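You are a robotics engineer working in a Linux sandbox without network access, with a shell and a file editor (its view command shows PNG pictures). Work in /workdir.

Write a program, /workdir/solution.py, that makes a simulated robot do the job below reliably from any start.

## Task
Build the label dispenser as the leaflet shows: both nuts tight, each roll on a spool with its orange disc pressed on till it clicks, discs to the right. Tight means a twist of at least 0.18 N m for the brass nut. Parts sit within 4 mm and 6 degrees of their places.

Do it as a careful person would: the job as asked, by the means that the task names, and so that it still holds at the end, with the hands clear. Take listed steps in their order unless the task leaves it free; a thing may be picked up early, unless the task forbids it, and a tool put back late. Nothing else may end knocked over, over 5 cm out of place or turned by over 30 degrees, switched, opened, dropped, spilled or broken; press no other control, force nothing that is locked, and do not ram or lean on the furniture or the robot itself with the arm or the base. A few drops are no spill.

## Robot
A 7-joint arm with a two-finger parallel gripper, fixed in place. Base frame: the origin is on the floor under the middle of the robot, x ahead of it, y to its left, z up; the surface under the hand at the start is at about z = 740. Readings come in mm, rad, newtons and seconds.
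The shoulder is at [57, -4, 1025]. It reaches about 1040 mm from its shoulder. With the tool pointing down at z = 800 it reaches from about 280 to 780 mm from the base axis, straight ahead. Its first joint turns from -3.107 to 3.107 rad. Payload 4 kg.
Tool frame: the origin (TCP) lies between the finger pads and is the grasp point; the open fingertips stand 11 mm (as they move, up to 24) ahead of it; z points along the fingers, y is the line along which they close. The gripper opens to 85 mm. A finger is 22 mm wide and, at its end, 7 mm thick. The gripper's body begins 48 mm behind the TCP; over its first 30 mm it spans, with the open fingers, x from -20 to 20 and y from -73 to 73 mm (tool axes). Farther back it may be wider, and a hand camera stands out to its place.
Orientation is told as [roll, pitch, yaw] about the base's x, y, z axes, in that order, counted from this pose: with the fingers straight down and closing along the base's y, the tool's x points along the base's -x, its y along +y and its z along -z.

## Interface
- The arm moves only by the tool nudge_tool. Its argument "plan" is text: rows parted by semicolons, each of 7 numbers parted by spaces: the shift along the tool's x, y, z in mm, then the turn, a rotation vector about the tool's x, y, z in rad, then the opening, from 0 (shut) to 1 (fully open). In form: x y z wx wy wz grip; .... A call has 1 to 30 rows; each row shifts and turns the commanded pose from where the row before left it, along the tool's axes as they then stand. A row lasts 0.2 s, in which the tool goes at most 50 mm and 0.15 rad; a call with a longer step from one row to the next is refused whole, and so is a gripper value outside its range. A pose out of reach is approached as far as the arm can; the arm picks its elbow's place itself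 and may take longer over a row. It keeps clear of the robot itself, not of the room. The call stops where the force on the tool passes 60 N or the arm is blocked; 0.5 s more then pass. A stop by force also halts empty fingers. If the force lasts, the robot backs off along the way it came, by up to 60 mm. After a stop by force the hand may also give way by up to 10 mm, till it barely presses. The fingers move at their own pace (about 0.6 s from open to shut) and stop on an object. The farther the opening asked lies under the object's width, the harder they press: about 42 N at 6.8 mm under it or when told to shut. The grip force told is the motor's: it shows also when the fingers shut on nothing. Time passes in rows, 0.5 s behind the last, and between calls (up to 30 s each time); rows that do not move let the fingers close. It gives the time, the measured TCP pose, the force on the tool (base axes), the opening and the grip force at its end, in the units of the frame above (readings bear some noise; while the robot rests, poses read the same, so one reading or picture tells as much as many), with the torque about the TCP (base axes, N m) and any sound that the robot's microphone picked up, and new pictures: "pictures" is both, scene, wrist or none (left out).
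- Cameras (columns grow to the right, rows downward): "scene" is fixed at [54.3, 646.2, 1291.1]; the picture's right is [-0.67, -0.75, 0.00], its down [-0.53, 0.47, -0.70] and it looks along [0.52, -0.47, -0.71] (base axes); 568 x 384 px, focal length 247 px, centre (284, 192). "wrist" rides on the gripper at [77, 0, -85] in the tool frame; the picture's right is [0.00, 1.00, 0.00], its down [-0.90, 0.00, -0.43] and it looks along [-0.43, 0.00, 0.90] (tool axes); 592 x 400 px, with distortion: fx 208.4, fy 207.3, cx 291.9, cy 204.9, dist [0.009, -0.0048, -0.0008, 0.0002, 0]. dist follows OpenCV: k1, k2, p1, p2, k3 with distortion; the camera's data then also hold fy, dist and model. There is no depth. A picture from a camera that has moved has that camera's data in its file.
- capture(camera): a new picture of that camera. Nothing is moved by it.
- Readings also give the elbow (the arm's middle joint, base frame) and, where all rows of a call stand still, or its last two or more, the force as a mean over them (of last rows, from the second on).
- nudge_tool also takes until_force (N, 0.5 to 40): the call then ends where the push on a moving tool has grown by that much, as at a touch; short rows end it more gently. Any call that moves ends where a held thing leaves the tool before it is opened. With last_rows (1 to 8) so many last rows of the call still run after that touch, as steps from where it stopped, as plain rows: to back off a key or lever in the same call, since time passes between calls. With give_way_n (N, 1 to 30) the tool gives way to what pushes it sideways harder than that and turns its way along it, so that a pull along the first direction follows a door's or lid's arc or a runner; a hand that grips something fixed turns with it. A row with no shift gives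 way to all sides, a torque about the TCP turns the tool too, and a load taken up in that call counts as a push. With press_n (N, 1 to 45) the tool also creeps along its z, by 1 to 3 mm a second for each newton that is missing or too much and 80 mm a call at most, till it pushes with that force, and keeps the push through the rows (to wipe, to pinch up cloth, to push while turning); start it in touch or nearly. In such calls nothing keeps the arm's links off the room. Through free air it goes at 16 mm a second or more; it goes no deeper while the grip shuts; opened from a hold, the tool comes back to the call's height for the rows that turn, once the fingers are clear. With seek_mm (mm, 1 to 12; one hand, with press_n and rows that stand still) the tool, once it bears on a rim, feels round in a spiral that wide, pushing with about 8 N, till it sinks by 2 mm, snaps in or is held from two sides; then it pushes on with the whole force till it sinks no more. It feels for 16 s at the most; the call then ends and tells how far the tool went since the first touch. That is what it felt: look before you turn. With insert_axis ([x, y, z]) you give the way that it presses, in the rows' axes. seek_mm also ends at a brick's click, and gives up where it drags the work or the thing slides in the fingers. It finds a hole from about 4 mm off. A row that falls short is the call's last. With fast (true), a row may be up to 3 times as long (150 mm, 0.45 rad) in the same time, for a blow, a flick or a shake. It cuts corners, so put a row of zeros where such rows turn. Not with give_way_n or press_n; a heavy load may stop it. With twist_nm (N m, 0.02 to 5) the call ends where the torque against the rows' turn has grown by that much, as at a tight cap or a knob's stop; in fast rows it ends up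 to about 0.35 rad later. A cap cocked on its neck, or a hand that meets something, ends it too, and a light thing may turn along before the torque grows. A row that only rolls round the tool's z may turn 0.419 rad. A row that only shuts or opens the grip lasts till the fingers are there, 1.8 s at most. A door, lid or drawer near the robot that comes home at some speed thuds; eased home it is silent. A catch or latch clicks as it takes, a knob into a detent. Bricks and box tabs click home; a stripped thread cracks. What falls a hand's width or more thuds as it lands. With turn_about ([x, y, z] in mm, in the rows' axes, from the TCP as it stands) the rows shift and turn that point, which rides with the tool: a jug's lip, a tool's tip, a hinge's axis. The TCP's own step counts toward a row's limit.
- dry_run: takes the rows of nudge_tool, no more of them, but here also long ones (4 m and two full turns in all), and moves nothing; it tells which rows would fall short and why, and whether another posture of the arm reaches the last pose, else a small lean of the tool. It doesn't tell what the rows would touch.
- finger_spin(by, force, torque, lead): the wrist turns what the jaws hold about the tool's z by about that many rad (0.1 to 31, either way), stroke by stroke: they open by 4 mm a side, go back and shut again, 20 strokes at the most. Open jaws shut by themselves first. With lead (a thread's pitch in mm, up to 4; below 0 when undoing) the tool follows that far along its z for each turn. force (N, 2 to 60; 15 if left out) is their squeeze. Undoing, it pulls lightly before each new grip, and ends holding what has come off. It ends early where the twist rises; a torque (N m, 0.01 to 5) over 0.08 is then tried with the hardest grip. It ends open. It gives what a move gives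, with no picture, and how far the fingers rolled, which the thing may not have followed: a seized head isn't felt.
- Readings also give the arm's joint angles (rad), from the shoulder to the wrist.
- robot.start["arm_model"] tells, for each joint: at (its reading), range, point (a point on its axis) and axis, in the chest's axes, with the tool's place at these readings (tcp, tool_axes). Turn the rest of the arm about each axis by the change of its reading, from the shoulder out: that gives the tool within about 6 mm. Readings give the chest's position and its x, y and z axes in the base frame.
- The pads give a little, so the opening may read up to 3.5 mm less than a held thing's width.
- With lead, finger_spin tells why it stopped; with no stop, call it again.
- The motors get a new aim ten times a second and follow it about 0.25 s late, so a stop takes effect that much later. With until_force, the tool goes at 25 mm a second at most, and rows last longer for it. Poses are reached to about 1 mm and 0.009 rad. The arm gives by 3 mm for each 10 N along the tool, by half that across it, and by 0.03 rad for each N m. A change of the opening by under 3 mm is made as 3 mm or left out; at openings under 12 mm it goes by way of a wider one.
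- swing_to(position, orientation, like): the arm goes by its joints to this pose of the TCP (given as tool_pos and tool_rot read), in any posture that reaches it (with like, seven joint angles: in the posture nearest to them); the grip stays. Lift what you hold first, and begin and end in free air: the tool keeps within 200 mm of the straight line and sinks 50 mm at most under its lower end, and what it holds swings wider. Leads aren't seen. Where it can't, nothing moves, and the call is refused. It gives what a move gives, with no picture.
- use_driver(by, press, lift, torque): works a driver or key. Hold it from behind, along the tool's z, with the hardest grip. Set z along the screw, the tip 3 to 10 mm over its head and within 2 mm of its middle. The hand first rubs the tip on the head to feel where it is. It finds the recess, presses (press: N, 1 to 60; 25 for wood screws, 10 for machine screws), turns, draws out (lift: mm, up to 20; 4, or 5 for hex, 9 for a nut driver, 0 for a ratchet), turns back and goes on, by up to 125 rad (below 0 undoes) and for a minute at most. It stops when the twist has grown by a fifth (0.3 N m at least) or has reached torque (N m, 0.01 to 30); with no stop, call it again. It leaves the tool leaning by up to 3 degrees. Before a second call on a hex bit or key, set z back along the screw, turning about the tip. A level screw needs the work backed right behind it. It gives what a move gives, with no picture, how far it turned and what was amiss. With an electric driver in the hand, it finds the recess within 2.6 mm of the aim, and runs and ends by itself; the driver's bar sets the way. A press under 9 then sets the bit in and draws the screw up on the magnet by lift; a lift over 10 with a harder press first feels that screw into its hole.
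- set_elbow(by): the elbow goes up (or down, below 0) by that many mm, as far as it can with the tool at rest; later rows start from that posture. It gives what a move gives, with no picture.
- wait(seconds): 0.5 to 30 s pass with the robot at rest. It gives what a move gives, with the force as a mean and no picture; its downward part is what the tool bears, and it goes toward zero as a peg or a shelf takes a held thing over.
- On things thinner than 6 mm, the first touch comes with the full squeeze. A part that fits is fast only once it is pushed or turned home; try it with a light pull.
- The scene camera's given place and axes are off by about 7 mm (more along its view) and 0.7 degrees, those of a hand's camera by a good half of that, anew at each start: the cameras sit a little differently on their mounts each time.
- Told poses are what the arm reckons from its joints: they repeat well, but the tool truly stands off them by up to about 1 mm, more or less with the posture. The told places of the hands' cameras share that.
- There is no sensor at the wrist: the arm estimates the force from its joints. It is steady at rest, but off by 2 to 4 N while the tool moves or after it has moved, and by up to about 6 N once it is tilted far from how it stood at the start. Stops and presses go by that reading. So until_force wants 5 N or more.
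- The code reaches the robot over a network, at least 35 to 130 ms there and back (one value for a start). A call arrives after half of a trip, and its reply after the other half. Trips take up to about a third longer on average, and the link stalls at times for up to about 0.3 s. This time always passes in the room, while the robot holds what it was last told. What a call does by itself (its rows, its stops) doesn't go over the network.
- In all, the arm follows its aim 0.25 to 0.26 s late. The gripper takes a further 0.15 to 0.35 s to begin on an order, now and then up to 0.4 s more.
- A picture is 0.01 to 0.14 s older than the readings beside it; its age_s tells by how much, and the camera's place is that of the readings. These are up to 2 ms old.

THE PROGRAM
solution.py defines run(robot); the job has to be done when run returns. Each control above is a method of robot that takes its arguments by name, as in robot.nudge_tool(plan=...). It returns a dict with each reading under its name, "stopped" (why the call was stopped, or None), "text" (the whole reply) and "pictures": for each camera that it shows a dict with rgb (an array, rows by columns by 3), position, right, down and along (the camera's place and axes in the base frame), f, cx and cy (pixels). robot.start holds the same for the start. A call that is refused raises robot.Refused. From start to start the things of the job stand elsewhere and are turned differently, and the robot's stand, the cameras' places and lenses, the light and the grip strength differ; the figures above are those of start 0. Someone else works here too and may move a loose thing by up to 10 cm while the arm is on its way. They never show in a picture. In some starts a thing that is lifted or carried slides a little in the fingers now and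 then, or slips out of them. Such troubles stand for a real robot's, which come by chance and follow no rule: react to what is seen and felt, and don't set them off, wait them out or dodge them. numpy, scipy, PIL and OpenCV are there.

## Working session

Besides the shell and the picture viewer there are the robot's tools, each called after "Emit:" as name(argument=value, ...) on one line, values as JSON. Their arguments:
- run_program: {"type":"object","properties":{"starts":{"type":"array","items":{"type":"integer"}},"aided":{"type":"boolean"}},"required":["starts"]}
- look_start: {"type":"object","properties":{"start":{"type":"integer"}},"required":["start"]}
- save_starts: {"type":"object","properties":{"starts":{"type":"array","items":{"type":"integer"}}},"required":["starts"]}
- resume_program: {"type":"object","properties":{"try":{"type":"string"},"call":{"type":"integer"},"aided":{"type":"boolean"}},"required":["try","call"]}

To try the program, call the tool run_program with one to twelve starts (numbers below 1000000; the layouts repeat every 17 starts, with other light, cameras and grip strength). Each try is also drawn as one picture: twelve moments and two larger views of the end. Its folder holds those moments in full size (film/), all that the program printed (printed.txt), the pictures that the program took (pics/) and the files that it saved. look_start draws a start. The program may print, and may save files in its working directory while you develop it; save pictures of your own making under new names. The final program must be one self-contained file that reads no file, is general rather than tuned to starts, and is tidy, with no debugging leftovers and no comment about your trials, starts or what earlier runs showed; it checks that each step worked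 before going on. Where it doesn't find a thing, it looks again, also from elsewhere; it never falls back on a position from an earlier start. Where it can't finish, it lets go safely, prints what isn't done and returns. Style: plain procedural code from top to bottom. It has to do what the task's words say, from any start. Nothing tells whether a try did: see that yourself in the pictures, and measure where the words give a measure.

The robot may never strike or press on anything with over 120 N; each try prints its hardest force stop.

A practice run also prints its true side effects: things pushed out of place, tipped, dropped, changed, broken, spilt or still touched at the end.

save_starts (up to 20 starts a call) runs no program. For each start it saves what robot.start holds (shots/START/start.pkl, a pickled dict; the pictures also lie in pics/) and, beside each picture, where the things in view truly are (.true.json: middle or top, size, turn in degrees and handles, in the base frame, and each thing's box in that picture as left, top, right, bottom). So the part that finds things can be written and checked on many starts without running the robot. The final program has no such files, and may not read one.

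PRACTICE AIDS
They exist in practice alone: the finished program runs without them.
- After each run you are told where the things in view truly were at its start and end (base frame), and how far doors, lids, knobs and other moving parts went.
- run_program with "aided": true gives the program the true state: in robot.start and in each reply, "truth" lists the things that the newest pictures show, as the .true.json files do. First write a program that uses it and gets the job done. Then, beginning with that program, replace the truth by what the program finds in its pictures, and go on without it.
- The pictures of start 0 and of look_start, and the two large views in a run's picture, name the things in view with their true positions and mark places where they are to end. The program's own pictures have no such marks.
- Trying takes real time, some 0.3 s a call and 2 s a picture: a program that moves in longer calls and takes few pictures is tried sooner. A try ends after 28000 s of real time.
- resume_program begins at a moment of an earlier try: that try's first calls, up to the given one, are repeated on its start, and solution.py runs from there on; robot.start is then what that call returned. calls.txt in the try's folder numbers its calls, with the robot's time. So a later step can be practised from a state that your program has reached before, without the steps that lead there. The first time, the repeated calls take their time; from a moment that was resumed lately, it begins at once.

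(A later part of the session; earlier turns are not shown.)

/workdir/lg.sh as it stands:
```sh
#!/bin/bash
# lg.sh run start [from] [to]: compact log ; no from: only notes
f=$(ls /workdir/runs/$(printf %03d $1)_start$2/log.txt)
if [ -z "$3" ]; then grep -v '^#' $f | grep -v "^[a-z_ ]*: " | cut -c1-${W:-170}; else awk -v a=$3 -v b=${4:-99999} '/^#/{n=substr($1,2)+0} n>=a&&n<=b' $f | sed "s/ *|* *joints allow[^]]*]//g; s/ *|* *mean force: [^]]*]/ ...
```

```bash
cd /workdir && ./lg.sh 18 19 | grep -v "in hand\|^again\|^close\|^left\|^width" | sed -n '20,200p' | awk '/^stroke/{printf "%s/%s/%s ", $2, $3 $4 $5, $6; next}{print}' | cut -c1-700
```

```text
take plate [350.54 628.19 740.   -40.52] cost 0.8 w 14.0 tilt 10
DROP plate [643.07 337.6  803.41 -45.71]
TROUBLE the plate slipped out of the fingers
  check plate 0.11 [1.22 2.25 0.   0.57] True
locate plate 0.0 [-8.01  4.55  4.6 ] 10
   hint 0.7 [616.84 360.6  786.11] 0
   hint 0.69 [616.84 360.6  786.08] 0
   hint 0.69 [616.81 360.59 786.02] 0
located plate 0.7 [617.09 360.72 786.25] -45 0 loose
TRUTH [(328, 686, 769, -35, 0), (617, 361, 787, -45, 0), (406, 601, 769, -42, 0), (442, 586, 769, -45, 0)]
take plate [617.08 360.76 757.25 -45.01] cost 0.2 w 14.0 tilt 0
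follow base [-0.1   0.5   0.    0.01] 0.79
seated -0.55
follow base [ 0.56 -0.63  0.   -0.08] 0.68
confirm plate [-0.29  0.52 -0.68] 0.66 | [-0.19  0.36 -0.89] [-0.4  -0.11  0.07] 0.65
take plate [443.46 585.75 740.   -45.12] cost 3.4 w 14.0 tilt 0
follow base [-0.01  0.2   0.   -0.02] 0.66
seated -0.0
follow base [0.03 0.19 0.   0.1 ] 0.66
confirm plate [ 0.46 -0.69 -0.57] 0.68 | [ 0.75 -0.8  -0.78] [-0.17 -0.39  0.06] 0.7
take plate [407.28 601.44 740.   -41.72] cost 0.5 w 14.0 tilt 0
follow base [ 0.03 -0.14  0.   -0.06] 0.64
seated 0.1
follow base [-0.16  0.17  0.    0.02] 0.7
confirm plate [ 0.35 -0.2  -0.83] 0.71 | [ 0.34 -0.32 -1.08] [-0.22  0.01  0.07] 0.7
take plate [329.02 685.56 740.   -35.42] cost 2.3 w 14.0 tilt 10
follow base [-0.23 -0.39  0.   -0.07] 0.7
seated 7.82
pushed 7.82
sought 7.52 [-1.5  -0.69]
SLID
follow base [0.26 0.03 0.   0.09] 0.71
seated -0.67
follow base [-0.12  0.18  0.   -0.04] 0.7
confirm plate [ 0.35  0.09 -0.9 ] 0.82 | [ 0.49 -0.07 -1.03] [-0.29 -0.2   0.02] 0.83
DONE the side plates
take bar [473.86 309.2  740.   140.51] cost 7.9 w 20.0 tilt 20
follow base [ 0.13 -0.77  0.   -0.01] 0.57
seated 0.31
follow base [-0.27  0.59  0.   -0.06] 0.52
confirm bar [ 0.48 -0.96  0.16] 0.92 | [ 1.64 -1.01  0.29] [-0.32  0.7   0.04] 0.93
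DONE the locking bar
take nut [199.43 489.39 740.     0.  ] cost 1.7 w 29.4 tilt 20
TROUBLE the nut is not between the fingers
  check nut 0.0 [-0.03  0.03  0.    0.  ] True
locate nut 0.0 [-0.93  0.98  0.59] 1
   hint 0.78 [145.1  516.91 746.69] 10
   hint 0.76 [145.2  517.15 746.67] 8
   hint 0.76 [144.95 516.93 746.6 ] 11
located nut 0.79 [144.84 516.82 746.44] 0 12 loose
TRUTH [(145, 518, 747, -29, 0), (204, 391, 747, 147, 0)]
DONE the side plates
DONE the locking bar
take nut [144.8  516.82 740.     0.18] cost 5.9 w 29.4 tilt 20
follow base [ 0.08 -1.98  0.    0.09] 0.46
seated -0.13
follow base [-0.01  0.64  0.   -0.37] 0.57
confirm nut [-0.94  0.11  2.64] 0.63 | [-0.9   0.56  4.73] [ 1.29 -0.3   1.64] 0.69
follow base [ 0.36 -0.17  0.    0.13] 0.6
0.05/[-2.6,0.5,1.9]/30.0 -0.05/[-4.8,-0.5,1.8]/30.0 0.01/[-9.4,1.4,1.3]/30.0 0.14/[-8.4,2.4,2.4]/29.2 -0.03/[-7.5,5.2,2.4]/29.2 -0.03/[-9.3,6.9,2.4]/29.6 0.22/[-5.2,11.2,0.3]/29.2 0.32/[-7.8,9.5,1.1]/27.6 0.24/[-5.7,8.8,0.7]/27.6 0.07/[1.0,10.1,1.5]/29.2 0.23/[1.7,8.3,1.7]/29.2 0.05/[4.2,7.4,1.1]/29.2 -0.02/[6.1,5.0,2.4]/28.9 -0.06/[7.7,2.7,0.8]/28.9 0.01/[7.4,-1.0,2.1]/28.9 -0.01/[8.9,-4.8,3.0]/28.9 -0.03/[10.4,-11.0,4.2]/28.9 0.22/[6.6,-12.7,4.2]/26.8 0.17/[8.3,-10.3,1.7]/26.8 0.13/[7.7,-9.5,2.9]/27.2 0.05/[7.0,-10.3,2.2]/27.2 0.12/[7.1,-10.0,2.5]/27.9 0.13/[5.7,-9.8,2.7]/27.9 take nut [204.57 391.67 740.     0.  ] cost 1.4 w 29.4 tilt 14
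follow base [-0.22  0.84  0.    0.27] 0.25
TROUBLE the base is not where it was
  check nut 0.74 [ 1.7  -0.17  0.    0.  ] True
  check steel rod 0.4 [-0.27 -1.2   0.   -0.04] False
locate nut 0.68 [ 0.19 -0.42 -1.07] 2
located nut 0.68 [204.22 390.59 746.32] 0 2 loose
TRUTH [(504, 552, 785, -103, 0), (204, 391, 747, 148, 0)]
DONE the side plates
DONE the locking bar
take nut [204.17 390.59 740.     0.05] cost 1.4 w 29.4 tilt 14
follow base [-1.33 -1.91  0.    0.63] 0.66
seated -0.29
follow base [ 0.88 -0.29  0.    0.17] 0.58
confirm nut [-0.18 -0.27  1.98] 0.63 | [-0.09 -0.35  4.73] [-2.32  0.05  0.07] 0.69
follow base [-0.75 -0.68  0.    0.02] 0.65
-0.07/[-2.1,3.6,1.3]/29.2 -0.03/[-4.7,1.4,1.7]/29.2 -0.09/[-8.8,3.8,2.1]/29.6 -0.07/[-13.5,3.6,4.4]/28.9 0.0/[-15.3,4.5,4.0]/28.9 0.05/[-13.2,5.4,3.8]/28.9 0.08/[-11.9,5.6,2.5]/28.9 0.11/[-12.6,6.5,2.9]/28.9 0.1/[-12.7,7.7,2.5]/29.2 0.03/[-11.4,7.2,2.5]/28.9 0.06/[-16.2,5.6,4.3]/28.9 -0.03/[-14.7,5.2,4.5]/28.9 0.04/[-13.6,6.2,3.6]/28.9 0.0/[-11.3,7.3,2.6]/28.9 0.12/[-8.5,5.5,3.2]/29.2 0.07/[-6.5,5.4,2.2]/28.9 -0.14/[-6.3,4.2,1.1]/30.0 0.09/[-3.4,3.7,1.8]/30.0 -0.09/[0.0,5.4,1.4]/29.6 -0.11/[6.5,3.5,0.7]/29.2 0.08/[9.8,1.1,1.5]/28.9 0.03/[11.0,-1.3,0.3]/28.9 -0.01/[11.1,-5.0,1.3]/28.9 -0.09/[11.1,-7.7,0.3]/28.9 0.04/[9.6,-10.1,1.0]/28.9 -0.07/[7.8,-7.7,1.6]/28.9 0.07/[0.4,-7.8,1.9]/29.2 twist
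twists 0 [-0.06 -0.01  0.03 -0.02  0.06  0.12  0.09  0.  ]
holding 0.1
0.15/[10.3,-1.4,2.0]/0.0 TROUBLE the nut is not between the fingers
DONE the side plates
DONE the locking bar
follow base [-4.   -4.19  0.   -0.51] 0.67
0.12/[0.4,1.2,1.2]/30.0 0.05/[-0.4,2.4,1.0]/30.0 twists 39.0 [-0.09  0.02  0.05  0.01 -0.06  0.   -0.03 -0.01]
twists 0 [-0.05 -0.04 -0.01 -0.02 -0.07 -0.02 -0.05 -0.14]
holding -0.04
-0.05/[-3.0,0.7,1.2]/30.0 twists 39.0 [ 0.02  0.1   0.04 -0.04 -0.01  0.   -0.05 -0.1 ]
twists 0 [ 0.02  0.07 -0.02  0.02 -0.04 -0.15 -0.08 -0.07]
holding -0.02
-0.04/[1.3,1.7,0.5]/30.0 twists 39.0 [-0.1  -0.06 -0.06 -0.12 -0.11 -0.18 -0.08  0.  ]
twists 0 [ 0.04 -0.04  0.    0.    0.02  0.07 -0.04  0.01]
holding 0.08
0.05/[-1.6,2.3,1.1]/30.0 -0.12/[-2.8,0.0,2.1]/29.6 -0.05/[-2.5,-0.2,1.8]/29.2 twists 39.0 [ 0.    0.08  0.12 -0.03 -0.02  0.    0.06  0.08]
twists 0 [-0.09  0.01 -0.03 -0.12 -0.06 -0.12 -0.09 -0.08]
holding -0.12
-0.09/[-1.5,3.0,1.1]/29.2 -0.11/[-0.5,1.6,0.5]/29.2 0.04/[-4.4,1.0,1.5]/29.2 0.04/[-3.8,-0.2,1.4]/29.6 twists 39.0 [ 0.   -0.01 -0.04 -0.16 -0.21 -0.02 -0.06  0.  ]
twists 0 [-0.17 -0.13 -0.04  0.   -0.01  0.11  0.02  0.07]
holding 0.07
0.35/[-0.6,3.7,0.8]/29.6 0.45/[-1.5,2.9,1.1]/29.2 0.51/[-0.7,2.8,1.6]/29.2 0.48/[0.5,3.9,1.2]/29.2 0.26/[-0.3,3.0,0.7]/29.2 0.24/[2.3,4.2,0.5]/28.9 0.15/[1.5,4.9,1.1]/28.9 0.22/[1.6,2.7,0.9]/29.2 twists 39.0 [-0.07 -0.01  0.   -0.06 -0.07 -0.08 -0.07 -0.14]
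twists 0 [0.03 0.39 0.37 0.31 0.29 0.15 0.07 0.09]
holding 0.38
follow base [ 0.04  0.19  0.   -0.11] 0.52
0.23/[-3.9,-6.4,3.4]/29.6 0.03/[-3.1,-6.7,3.5]/29.2 0.11/[4.8,3.1,1.6]/30.0 twists 39.0 [ 0.01 -0.01 -0.07 -0.1  -0.09 -0.07 -0.05  0.02]
twists 0 [-0.01 -0.06 -0.09  0.05  0.12  0.1   0.08  0.03]
holding 0.09
0.11/[-1.2,-0.6,1.5]/29.2 twists 39.0 [ 0.03 -0.03 -0.09 -0.15 -0.1  -0.12 -0.23 -0.21]
twists 0 [0.1  0.01 0.13 0.17 0.09 0.17 0.13 0.18]
holding 0.2
```

```bash
cd /workdir && ls && wc -l src/*.py && cat src/a_head.py src/b_shapes.py src/c_vision.py
```

```text
__pycache__
dev.py
dev_tail.py
e1.py
ed.py
geo.py
lg.sh
lib0.py
lib1.py
mk.sh
mont.py
pics
runs
sh.py
shots
solution.py
src
start0
t1.py
t10.py
t11.py
t12.py
t13.py
t14.py
t15.py
t16.py
t17.py
t18.py
t19.py
t2.py
t20.py
t21.py
t22.py
t23.py
t24.py
t25.py
t3.py
t4.py
t5.py
t6.py
t7.py
t8.py
t9.py
tmp
up.py
vis.py
x1.py
x2.py
x3.py
x4.py
   63 src/a_head.py
  144 src/b_shapes.py
  167 src/c_vision.py
  115 src/d_search.py
  222 src/e_motion.py
  215 src/f_find.py
  211 src/g_grips.py
  454 src/h_skills.py
   87 src/y_start.py
   31 src/z_run.py
 1709 total
"""Builds the label dispenser: plates, locking bar, nuts, rods, then three loaded spools.

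Lengths are in mm, angles in rad, poses are 4 x 4 matrices in the robot's base frame.
Parts are found by laying their known outlines over the hand camera's pictures.
"""
import itertools

import cv2
import numpy as np
from scipy.spatial.transform import Rotation

X, Y, Z = np.eye(3)
TABLE = 740.0
S = {}          # what is known during a run: the robot, its readings, the parts' poses


# ---------------------------------------------------------------- poses

def pose(place=(0, 0, 0), turn=(0, 0, 0)):
    T = np.eye(4)
    T[:3, :3] = cv2.Rodrigues(np.array(turn, float))[0]
    T[:3, 3] = place
    return T


def inv(T):
    return np.linalg.inv(T)


def apply(T, points):
    return np.asarray(points, float) @ T[:3, :3].T + T[:3, 3]


def turn_of(T):
    return Rotation.from_matrix(T[:3, :3]).as_rotvec()


def shifted(T, by):
    return pose(by) @ T


def norm(v):
    return float(np.linalg.norm(v))


def level(angle):
    return np.array([np.cos(angle), np.sin(angle), 0.0])


def heading(v):
    return float(np.arctan2(v[1], v[0]))


def wrap(angle):
    return (angle + np.pi) % (2 * np.pi) - np.pi


def between(a, b):
    """The shortest turn that takes direction a to direction b."""
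    axis = np.cross(a, b)
    return axis / max(norm(axis), 1e-9) * np.arctan2(norm(axis), a @ b)


# ---------------------------------------------------------------- the parts' shapes

def spaced(low, high, gap):
    n = max(1, round(abs(high - low) / gap))
    return low + (high - low) * (np.arange(n) + 0.5) / n


def line(a, b, gap=6.0):
    """Points along an edge, each with the edge's direction."""
    a, b = np.array(a, float), np.array(b, float)
    along = (b - a) / norm(b - a)
    return np.array([(*(a + k * along), *along) for k in spaced(0, norm(b - a), gap)])


def ring(radius, z, x=0.0, y=0.0):
    a = np.linspace(0, 2 * np.pi, int(np.clip(radius * 2, 12, 44)), endpoint=False)
    c, s = np.cos(a), np.sin(a)
    return np.c_[x + radius * c, y + radius * s, z + 0 * a, -s, c, 0 * a]


def raster(profile):
    mask = np.zeros((1000, 1400), np.uint8)
    cv2.fillPoly(mask, [np.int32(np.round((np.array(profile) + (175, 125)) * 4))], 1)
    return cv2.erode(mask, np.ones((3, 3), np.uint8)) > 0


def sides(profile, gap):
    """Points round a profile, each with the outward direction."""
    return [(p[0], p[1], p[4], -p[3]) for a, b in zip(profile, profile[1:] + profile[:1])
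            for p in line((*a, 0), (*b, 0), gap)]


def prism(profile, half, marks=(), gap=6.0):
    """A (y, z) profile drawn out along x from -half to half."""
    edges = list(marks)
    for a, b in zip(profile, profile[1:] + profile[:1]):
        edges += [line((x, *a), (x, *b), gap) for x in (-half, half)]
        edges.append(line((-half, *a), (half, *a), min(gap, half * 0.7)))
    mask = raster(profile)
    skin = [(x, y, z, 0, ny, nz) for y, z, ny, nz in sides(profile, gap) for x in spaced(-half, half, gap)]
    rows, columns = np.nonzero(cv2.erode(np.uint8(mask), np.ones((15, 15), np.uint8))[::32, ::32])
    skin += [(side * half, 8 * c - 175, 8 * r - 125, side, 0, 0) for r, c in zip(rows, columns) for side in (-1, 1)]
    return dict(half=half, mask=mask, edges=np.vstack(edges), walls=[], skin=np.array(skin))


def block(length, width, height, marks=(), gap=8.0):
    y = width / 2
    return prism([(-y, 0), (y, 0), (y, height), (-y, height)], length / 2, marks, gap)


def turned(profile):
    """An (r, z) profile turned about z."""
    walls = [(a[0], a[1], b[1]) for a, b in zip(profile, profile[1:]) if a[0] == b[0] > 0]
    skin = [(*(r * level(a) + z * Z), *(nr * level(a) + nz * Z)) for r, z, nr, nz in sides(profile, 5.0) if r
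            for a in spaced(0, 2 * np.pi, min(6 / r, 0.7))]
    return dict(half=None, mask=raster([(r or -2, z) for r, z in profile]), walls=walls, skin=np.array(skin),
                edges=np.vstack([ring(r, z) for r, z in profile if r]))


def notch(middle, half, floor, top):
    return [(middle + half + 2.5, top), (middle + half, top - 2.5), (middle + half, floor),
            (middle - half, floor), (middle - half, top - 2.5), (middle - half - 2.5, top)]


def slot_rim(u):
    rim = [(u + x * 8.9, y * 76.9, 18) for x, y in ((-1, -1), (1, -1), (1, 1), (-1, 1))]
    return np.vstack([line(a, b, 8) for a, b in zip(rim, rim[1:] + rim[:1])])


# The base's frame: x to the right, y to the back (the studs' side), z up from the table.
SLOTS = (-103.5, -34.5, 34.5, 103.5)
STUD_X, STUD_Y = 137.0, 64.0
PIN_NOTCH, RUBBER_NOTCH, STEEL_NOTCH = 5.0, -35.5, -61.5
HOLES = (-90.0, 0.0, 90.0)
BAR_SEAT, NUT_SEAT, NUT_START, PITCH = 22.0, 34.0, 41.5, 1.25
SLOT_FLOOR, HOLE_FLOOR, ROLL_SEAT, DISC_SEAT = 8.0, 7.3, 12.0, 41.5
SHAPES = {
    "base": block(310, 170, 18),
    "slots": dict(block(8, 8, 8), edges=np.vstack([slot_rim(x) for x in SLOTS])),
    "stud": turned([(0, 18), (4, 18), (4, 44), (0, 45)]),
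    "plate": prism([(-75, 0), (75, 0), (75, 14), (41, 14), (41, 37), (21, 58), *notch(PIN_NOTCH, 4.8, 42, 58),
                    (-9, 58), (-21.4, 45.5), (-21.4, 35.8), *notch(RUBBER_NOTCH, 5.6, 21.7, 35.8),
                    *notch(STEEL_NOTCH, 5.6, 21.7, 35.8), (-75, 35.8)], 7.0),
    "bar": block(303.4, 19.7, 11.7, [ring(5, 11.7, x) for x in (-STUD_X, STUD_X)]),
    "nut": turned([(4, 0), (9, 0), (9, 4.2), (13.7, 4.2), (13.7, 14.8), (4, 14.8)]),
    "rod": turned([(0, -119), (7.8, -119), (7.8, -114), (5, -114), (5, 114), (7.8, 114), (7.8, 119), (0, 119)]),
    "rest": block(12, 70, 17, gap=5),
    "holder": block(242, 60, 15),
    "spool": turned([(0, 0), (4, 0), (4, 8), (29, 8), (29, 11.5), (12.2, 11.5), (12.2, 40.2), (4, 40.2), (4, 65), (0, 66)]),
    "roll": turned([(13.1, 0), (26, 0), (26, 40.1), (13.1, 40.1)]),
    "disc": turned([(4.1, 0), (12, 0), (12, 14), (28.4, 14), (28.4, 16.8), (4.1, 16.8)]),
}


def inside(name, points):
    """Which of the points, given in the shape's own frame, lie in its material."""
    shape = SHAPES[name]
    if shape["half"] is None:
        across, within = np.hypot(points[..., 0], points[..., 1]), True
    else:
        across, within = points[..., 1], abs(points[..., 0]) < shape["half"] - 0.25
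    if name == "base":
        within &= (abs(points[..., :1] - SLOTS).min(-1) > 8) | (abs(across) > 76) | (points[..., 2] < SLOT_FLOOR)
    column = np.clip((across + 175) * 4 + 0.5, 0, 1399).astype(int)
    row = np.clip((points[..., 2] + 125) * 4 + 0.5, 0, 999).astype(int)
    return shape["mask"][row, column] & within


def features(pieces, which):
    """The "edges" or the "skin" of the pieces, each a (shape, pose), as points with directions."""
    return np.vstack([np.c_[apply(T, SHAPES[name][which][:, :3]), SHAPES[name][which][:, 3:] @ T[:3, :3].T]
                      for name, T in pieces])


def hidden(points, eye, pieces):
    toward = (eye - points) / np.linalg.norm(eye - points, axis=1, keepdims=True)
    rays = points[:, None] + toward[:, None] * (0.8 + np.arange(30.0) ** 1.4)[:, None]
    return np.any([inside(name, apply(inv(T), rays)).any(1) for name, T in pieces], 0)


def outline(pieces, eye, others=()):
    """The edge points of the pieces that can be seen from eye past the others."""
    found = [features(pieces, "edges")]
    for name, T in pieces:
        local = apply(inv(T), eye)
        for radius, low, high in SHAPES[name]["walls"]:
            if norm(local[:2]) > 1.2 * radius:
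                for side in (-1, 1):
                    rim = radius * level(heading(local) + side * np.arccos(radius / norm(local[:2])))
                    found.append(line(apply(T, rim + low * Z), apply(T, rim + high * Z), 3 + abs(high - low) / 60))
    found = np.vstack(found)
    toward = (eye - found[:, :3]) / np.linalg.norm(eye - found[:, :3], axis=1, keepdims=True)
    found = found[abs((toward * found[:, 3:]).sum(1)) < 0.93]
    return found[~hidden(found[:, :3], eye, [*pieces, *others])]


def top_points(pieces):
    """Points spread over the faces of the pieces that are seen from above."""
    skin = features(pieces, "skin")
    tops = skin[skin[:, 5] > 0.68, :3]
    tops = tops[np.random.default_rng(0).permutation(len(tops))[:80]]
    return tops[~hidden(tops, tops[0] + 5000 * Z, pieces)]


# ---------------------------------------------------------------- pictures

GAMMA = 2.2


def fingertip(width):
    """How far the fingertips stand ahead of the TCP at an opening."""
    return 24 - 13 * (max(width - 5, 0) / 80) ** 2.3


def hand_boxes(width):
    """The hand as boxes (low corner, high corner) in the tool frame: fingers first."""
    half, tip = width / 2, fingertip(width)
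    boxes = []
    for side in (-1, 1):
        for x, y0, y1, z0, z1 in ((11, half, half + 7.5, tip - 9, tip), (11, half, half + 14, tip - 38, tip - 9),
                                  (19, half + 2, half + 27, tip - 55, tip - 34),
                                  (19, half, 52 + half / 2, -95, tip - 55)):
            boxes.append(((-x, min(side * y0, side * y1), z0), (x, max(side * y0, side * y1), z1)))
    return boxes + [((-20, -40, -80), (20, 40, -48)), ((-56, -40, -135), (40, 40, -80)),
                    ((40, -22, -135), (100, 22, -82)), ((-45, -48, -200), (84, 48, -135)),
                    ((-48, -48, -350), (48, 48, -200))]


def corners(low, high):
    return np.array([(x, y, z) for x in (low[0], high[0]) for y in (low[1], high[1]) for z in (low[2], high[2])])


def told_pose(picture):
    T = pose(picture["position"])
    u, _, vt = np.linalg.svd(np.stack([picture["right"], picture["down"], picture["along"]], 1))
    T[:3, :3] = u @ vt
    return T


def make_view(picture, width=None):
    """A picture made ready for fitting; width is the opening, for the hand's camera."""
    view = dict(picture, told=told_pose(picture), on_hand=width is not None)
    view["light"] = cv2.GaussianBlur((picture["rgb"].astype(np.float32) + 10) ** GAMMA, (0, 0), 0.6)
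    view["log"] = np.log(view["light"]) / GAMMA
    free = np.zeros(picture["rgb"].shape[:2], np.float32)
    free[3:-3, 3:-3] = 1
    if view["on_hand"]:
        view["tool"] = view["told"] @ inv(S["eye"])
        for box in hand_boxes(width)[:9]:
            hull = cv2.convexHull(np.int32(project(view, apply(view["tool"], corners(*box)))))
            cv2.fillConvexPoly(free, hull, 0)
        free = cv2.erode(free, np.ones((5, 5), np.uint8))
    view["free"] = free
    return view


def camera(view):
    return view["told"] @ S["mount"] if view["on_hand"] else view["told"]


def project(view, points, lens=None):
    p = apply(inv(camera(view) if lens is None else lens), points)
    depth = np.maximum(p[..., 2], 0.4 * np.hypot(p[..., 0], p[..., 1]) + 1e-6)
    x, y = p[..., 0] / depth, p[..., 1] / depth
    k1, k2, p1, p2, _ = view.get("dist", np.zeros(5))
    r2 = x * x + y * y
    grow = 1 + k1 * r2 + k2 * r2 * r2
    column = view["f"] * (x * grow + 2 * p1 * x * y + p2 * (r2 + 2 * x * x)) + view["cx"] - 0.5
    row = view.get("fy", view["f"]) * (y * grow + p1 * (r2 + 2 * y * y) + 2 * p2 * x * y) + view["cy"] - 0.5
    return np.stack([column, row], -1)


def sample(image, pixels):
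    flat = pixels.astype(np.float32).reshape(len(pixels), -1, 2)
    values = cv2.remap(image, flat[..., 0], flat[..., 1], cv2.INTER_LINEAR, borderMode=cv2.BORDER_REPLICATE)
    return values.reshape(pixels.shape[:-1] + image.shape[2:])


# ---------------------------------------------------------------- fitting a shape to pictures

def placed(model, T):
    return [(name, T @ local) for name, local in model]


def scan(view, model, T, reach, others):
    """The model's visible edge points, and the picture's edge strength across each, in half pixels."""
    edges = outline(placed(model, T), camera(view)[:3, 3], others)
    if len(edges):
        edges = edges[sample(view["free"], project(view, edges[:, :3])) > 0.9]
    if len(edges) < 4:
        return None
    at = project(view, edges[:, :3])
    along = project(view, edges[:, :3] + 0.2 * edges[:, 3:]) - at
    along /= np.linalg.norm(along, axis=1, keepdims=True) + 1e-9
    normal = along[:, ::-1] * (1, -1)
    steps = np.arange(-2 * reach - 2, 2 * reach + 3) / 2
    across = at[:, None] + steps[:, None] * normal[:, None]
    strip = sample(view["light"], across[:, :, None] + np.array([-1.5, 0, 1.5])[:, None] * along[:, None, None])
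    askew, strip = ((strip[:, 2:-2, 2] - strip[:, 2:-2, 0]) ** 2).mean(2) / 9, strip.mean(2)
    slope = np.sqrt(((strip[:, 2:] - strip[:, :-2]) ** 2).mean(2))
    before, slope, after = slope[:, :-2], slope[:, 1:-1], slope[:, 2:]
    contrast = slope / (GAMMA * strip[:, 2:-2].mean(2)) * sample(view["free"], across[:, 2:-2])
    peak = (slope >= before) & (slope > after) & (contrast > 0.4 * cv2.dilate(contrast, np.ones((1, 11), np.uint8)))
    strength = peak * np.clip(contrast - 0.016, 0, None) / (contrast + 0.02) / (1 + (5 * askew / (slope ** 2 + 1e-6)) ** 2)
    offset = steps[2:-2] + 0.25 * (after - before) / np.maximum(2 * slope - before - after, 1e-6)
    return dict(view=view, points=apply(inv(T), edges[:, :3]), at=at, normal=normal, strength=strength, offset=offset)


def nudged(T, frame, by):
    return frame @ pose(by[:3], by[3:]) @ inv(frame) @ T


def misfit(scans, T, mount=None):
    """How far, in pixels, the scanned points lie from where they were scanned when the model is at T."""
    return np.concatenate([((project(s["view"], apply(T, s["points"]), None if mount is None else s["view"]["told"] @ mount)
                             - s["at"]) * s["normal"]).sum(1) for s in scans])


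def nearest_edges(scans, near):
    strength, offset = (np.vstack([s[key] for s in scans]) for key in ("strength", "offset"))
    best = (strength * np.exp(-0.5 * (offset / near) ** 2)).argmax(1)
    rows = np.arange(len(best))
    return offset[rows, best], strength[rows, best]


def solve(residual, count, weight, scale):
    """Robust least squares; the unknowns are in units of their expected spread."""
    r = residual(np.zeros(count))
    J = np.stack([(residual(0.01 * e) - r) / 0.01 for e in np.eye(count)], 1)
    x = np.zeros(count)
    for soft in (4, 2, 1, 1, 1, 1):
        w = weight / (1 + ((r + J @ x) / (scale * soft)) ** 2) ** 2
        x = -np.linalg.solve(J.T @ (J * w[:, None]) + np.eye(count), J.T @ (w * r))
    return x


def fit(views, model, T, spread, frame=None, others=(), reach=10):
    """Moves the model from T onto the pictures' edges. spread says how far it may shift along and turn
    about the axes of frame. Gives the pose and the share of its outline that was seen there."""
    frame = pose(T[:3, 3]) if frame is None else frame
    spread = np.array(spread, float)
    ways = np.diag(spread)[spread > 0]
    dice = np.random.default_rng(0)
    for stage, span in enumerate((reach, 3, 2, 2)):
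        scans = [s for s in (scan(view, model, T, span, others) for view in views) if s]
        if not scans:
            return T, 0.0
        if stage == 3 or not len(ways):
            offset, strength = nearest_edges(scans, 0.8)
            return T, float(((abs(offset) < 0.9) & (strength > 0.15)).sum() / (len(offset) + 4))
        if stage == 0:
            J = np.stack([misfit(scans, nudged(T, frame, 0.01 * way)) / 0.01 for way in ways])
            strength = np.vstack([s["strength"] for s in scans]).astype(np.float32)
            keep = dice.permutation(len(strength))[:400]
            tries = dice.uniform(-1, 1, (3000, len(ways)))
            for blur in (1.5, 1.2, 0.9, 0.7, 0.6):
                bell = np.exp(-0.5 * (np.arange(-8, 9) / 2 / blur) ** 2).astype(np.float32)
                worth = np.max([b * np.roll(np.pad(strength[keep], ((0, 0), (9, 9))), k - 8, 1)
                                for k, b in enumerate(bell)], 0)
                index = np.clip(np.round(2 * tries @ J[:, keep]).astype(int) + 2 * span + 9, 0, worth.shape[1] - 1)
                score = worth[np.arange(len(keep)), index].mean(1) - 0.015 * (tries ** 2).mean(1)
                best = tries[np.argsort(-score)[:40]]
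                jitter = 0.5 * blur * np.linalg.cholesky(inv(J @ J.T / J.shape[1] + 9 * np.eye(len(ways))))
                tries = np.vstack([best, np.repeat(best, 30, 0) + dice.normal(size=(1200, len(ways))) @ jitter.T])
            T = nudged(T, frame, best[0] @ ways)
        else:
            offset, strength = nearest_edges(scans, span / 2.5)
            step = solve(lambda x: misfit(scans, nudged(T, frame, x @ ways)) - offset, len(ways), strength, 0.7)
            T = nudged(T, frame, step @ ways)
```

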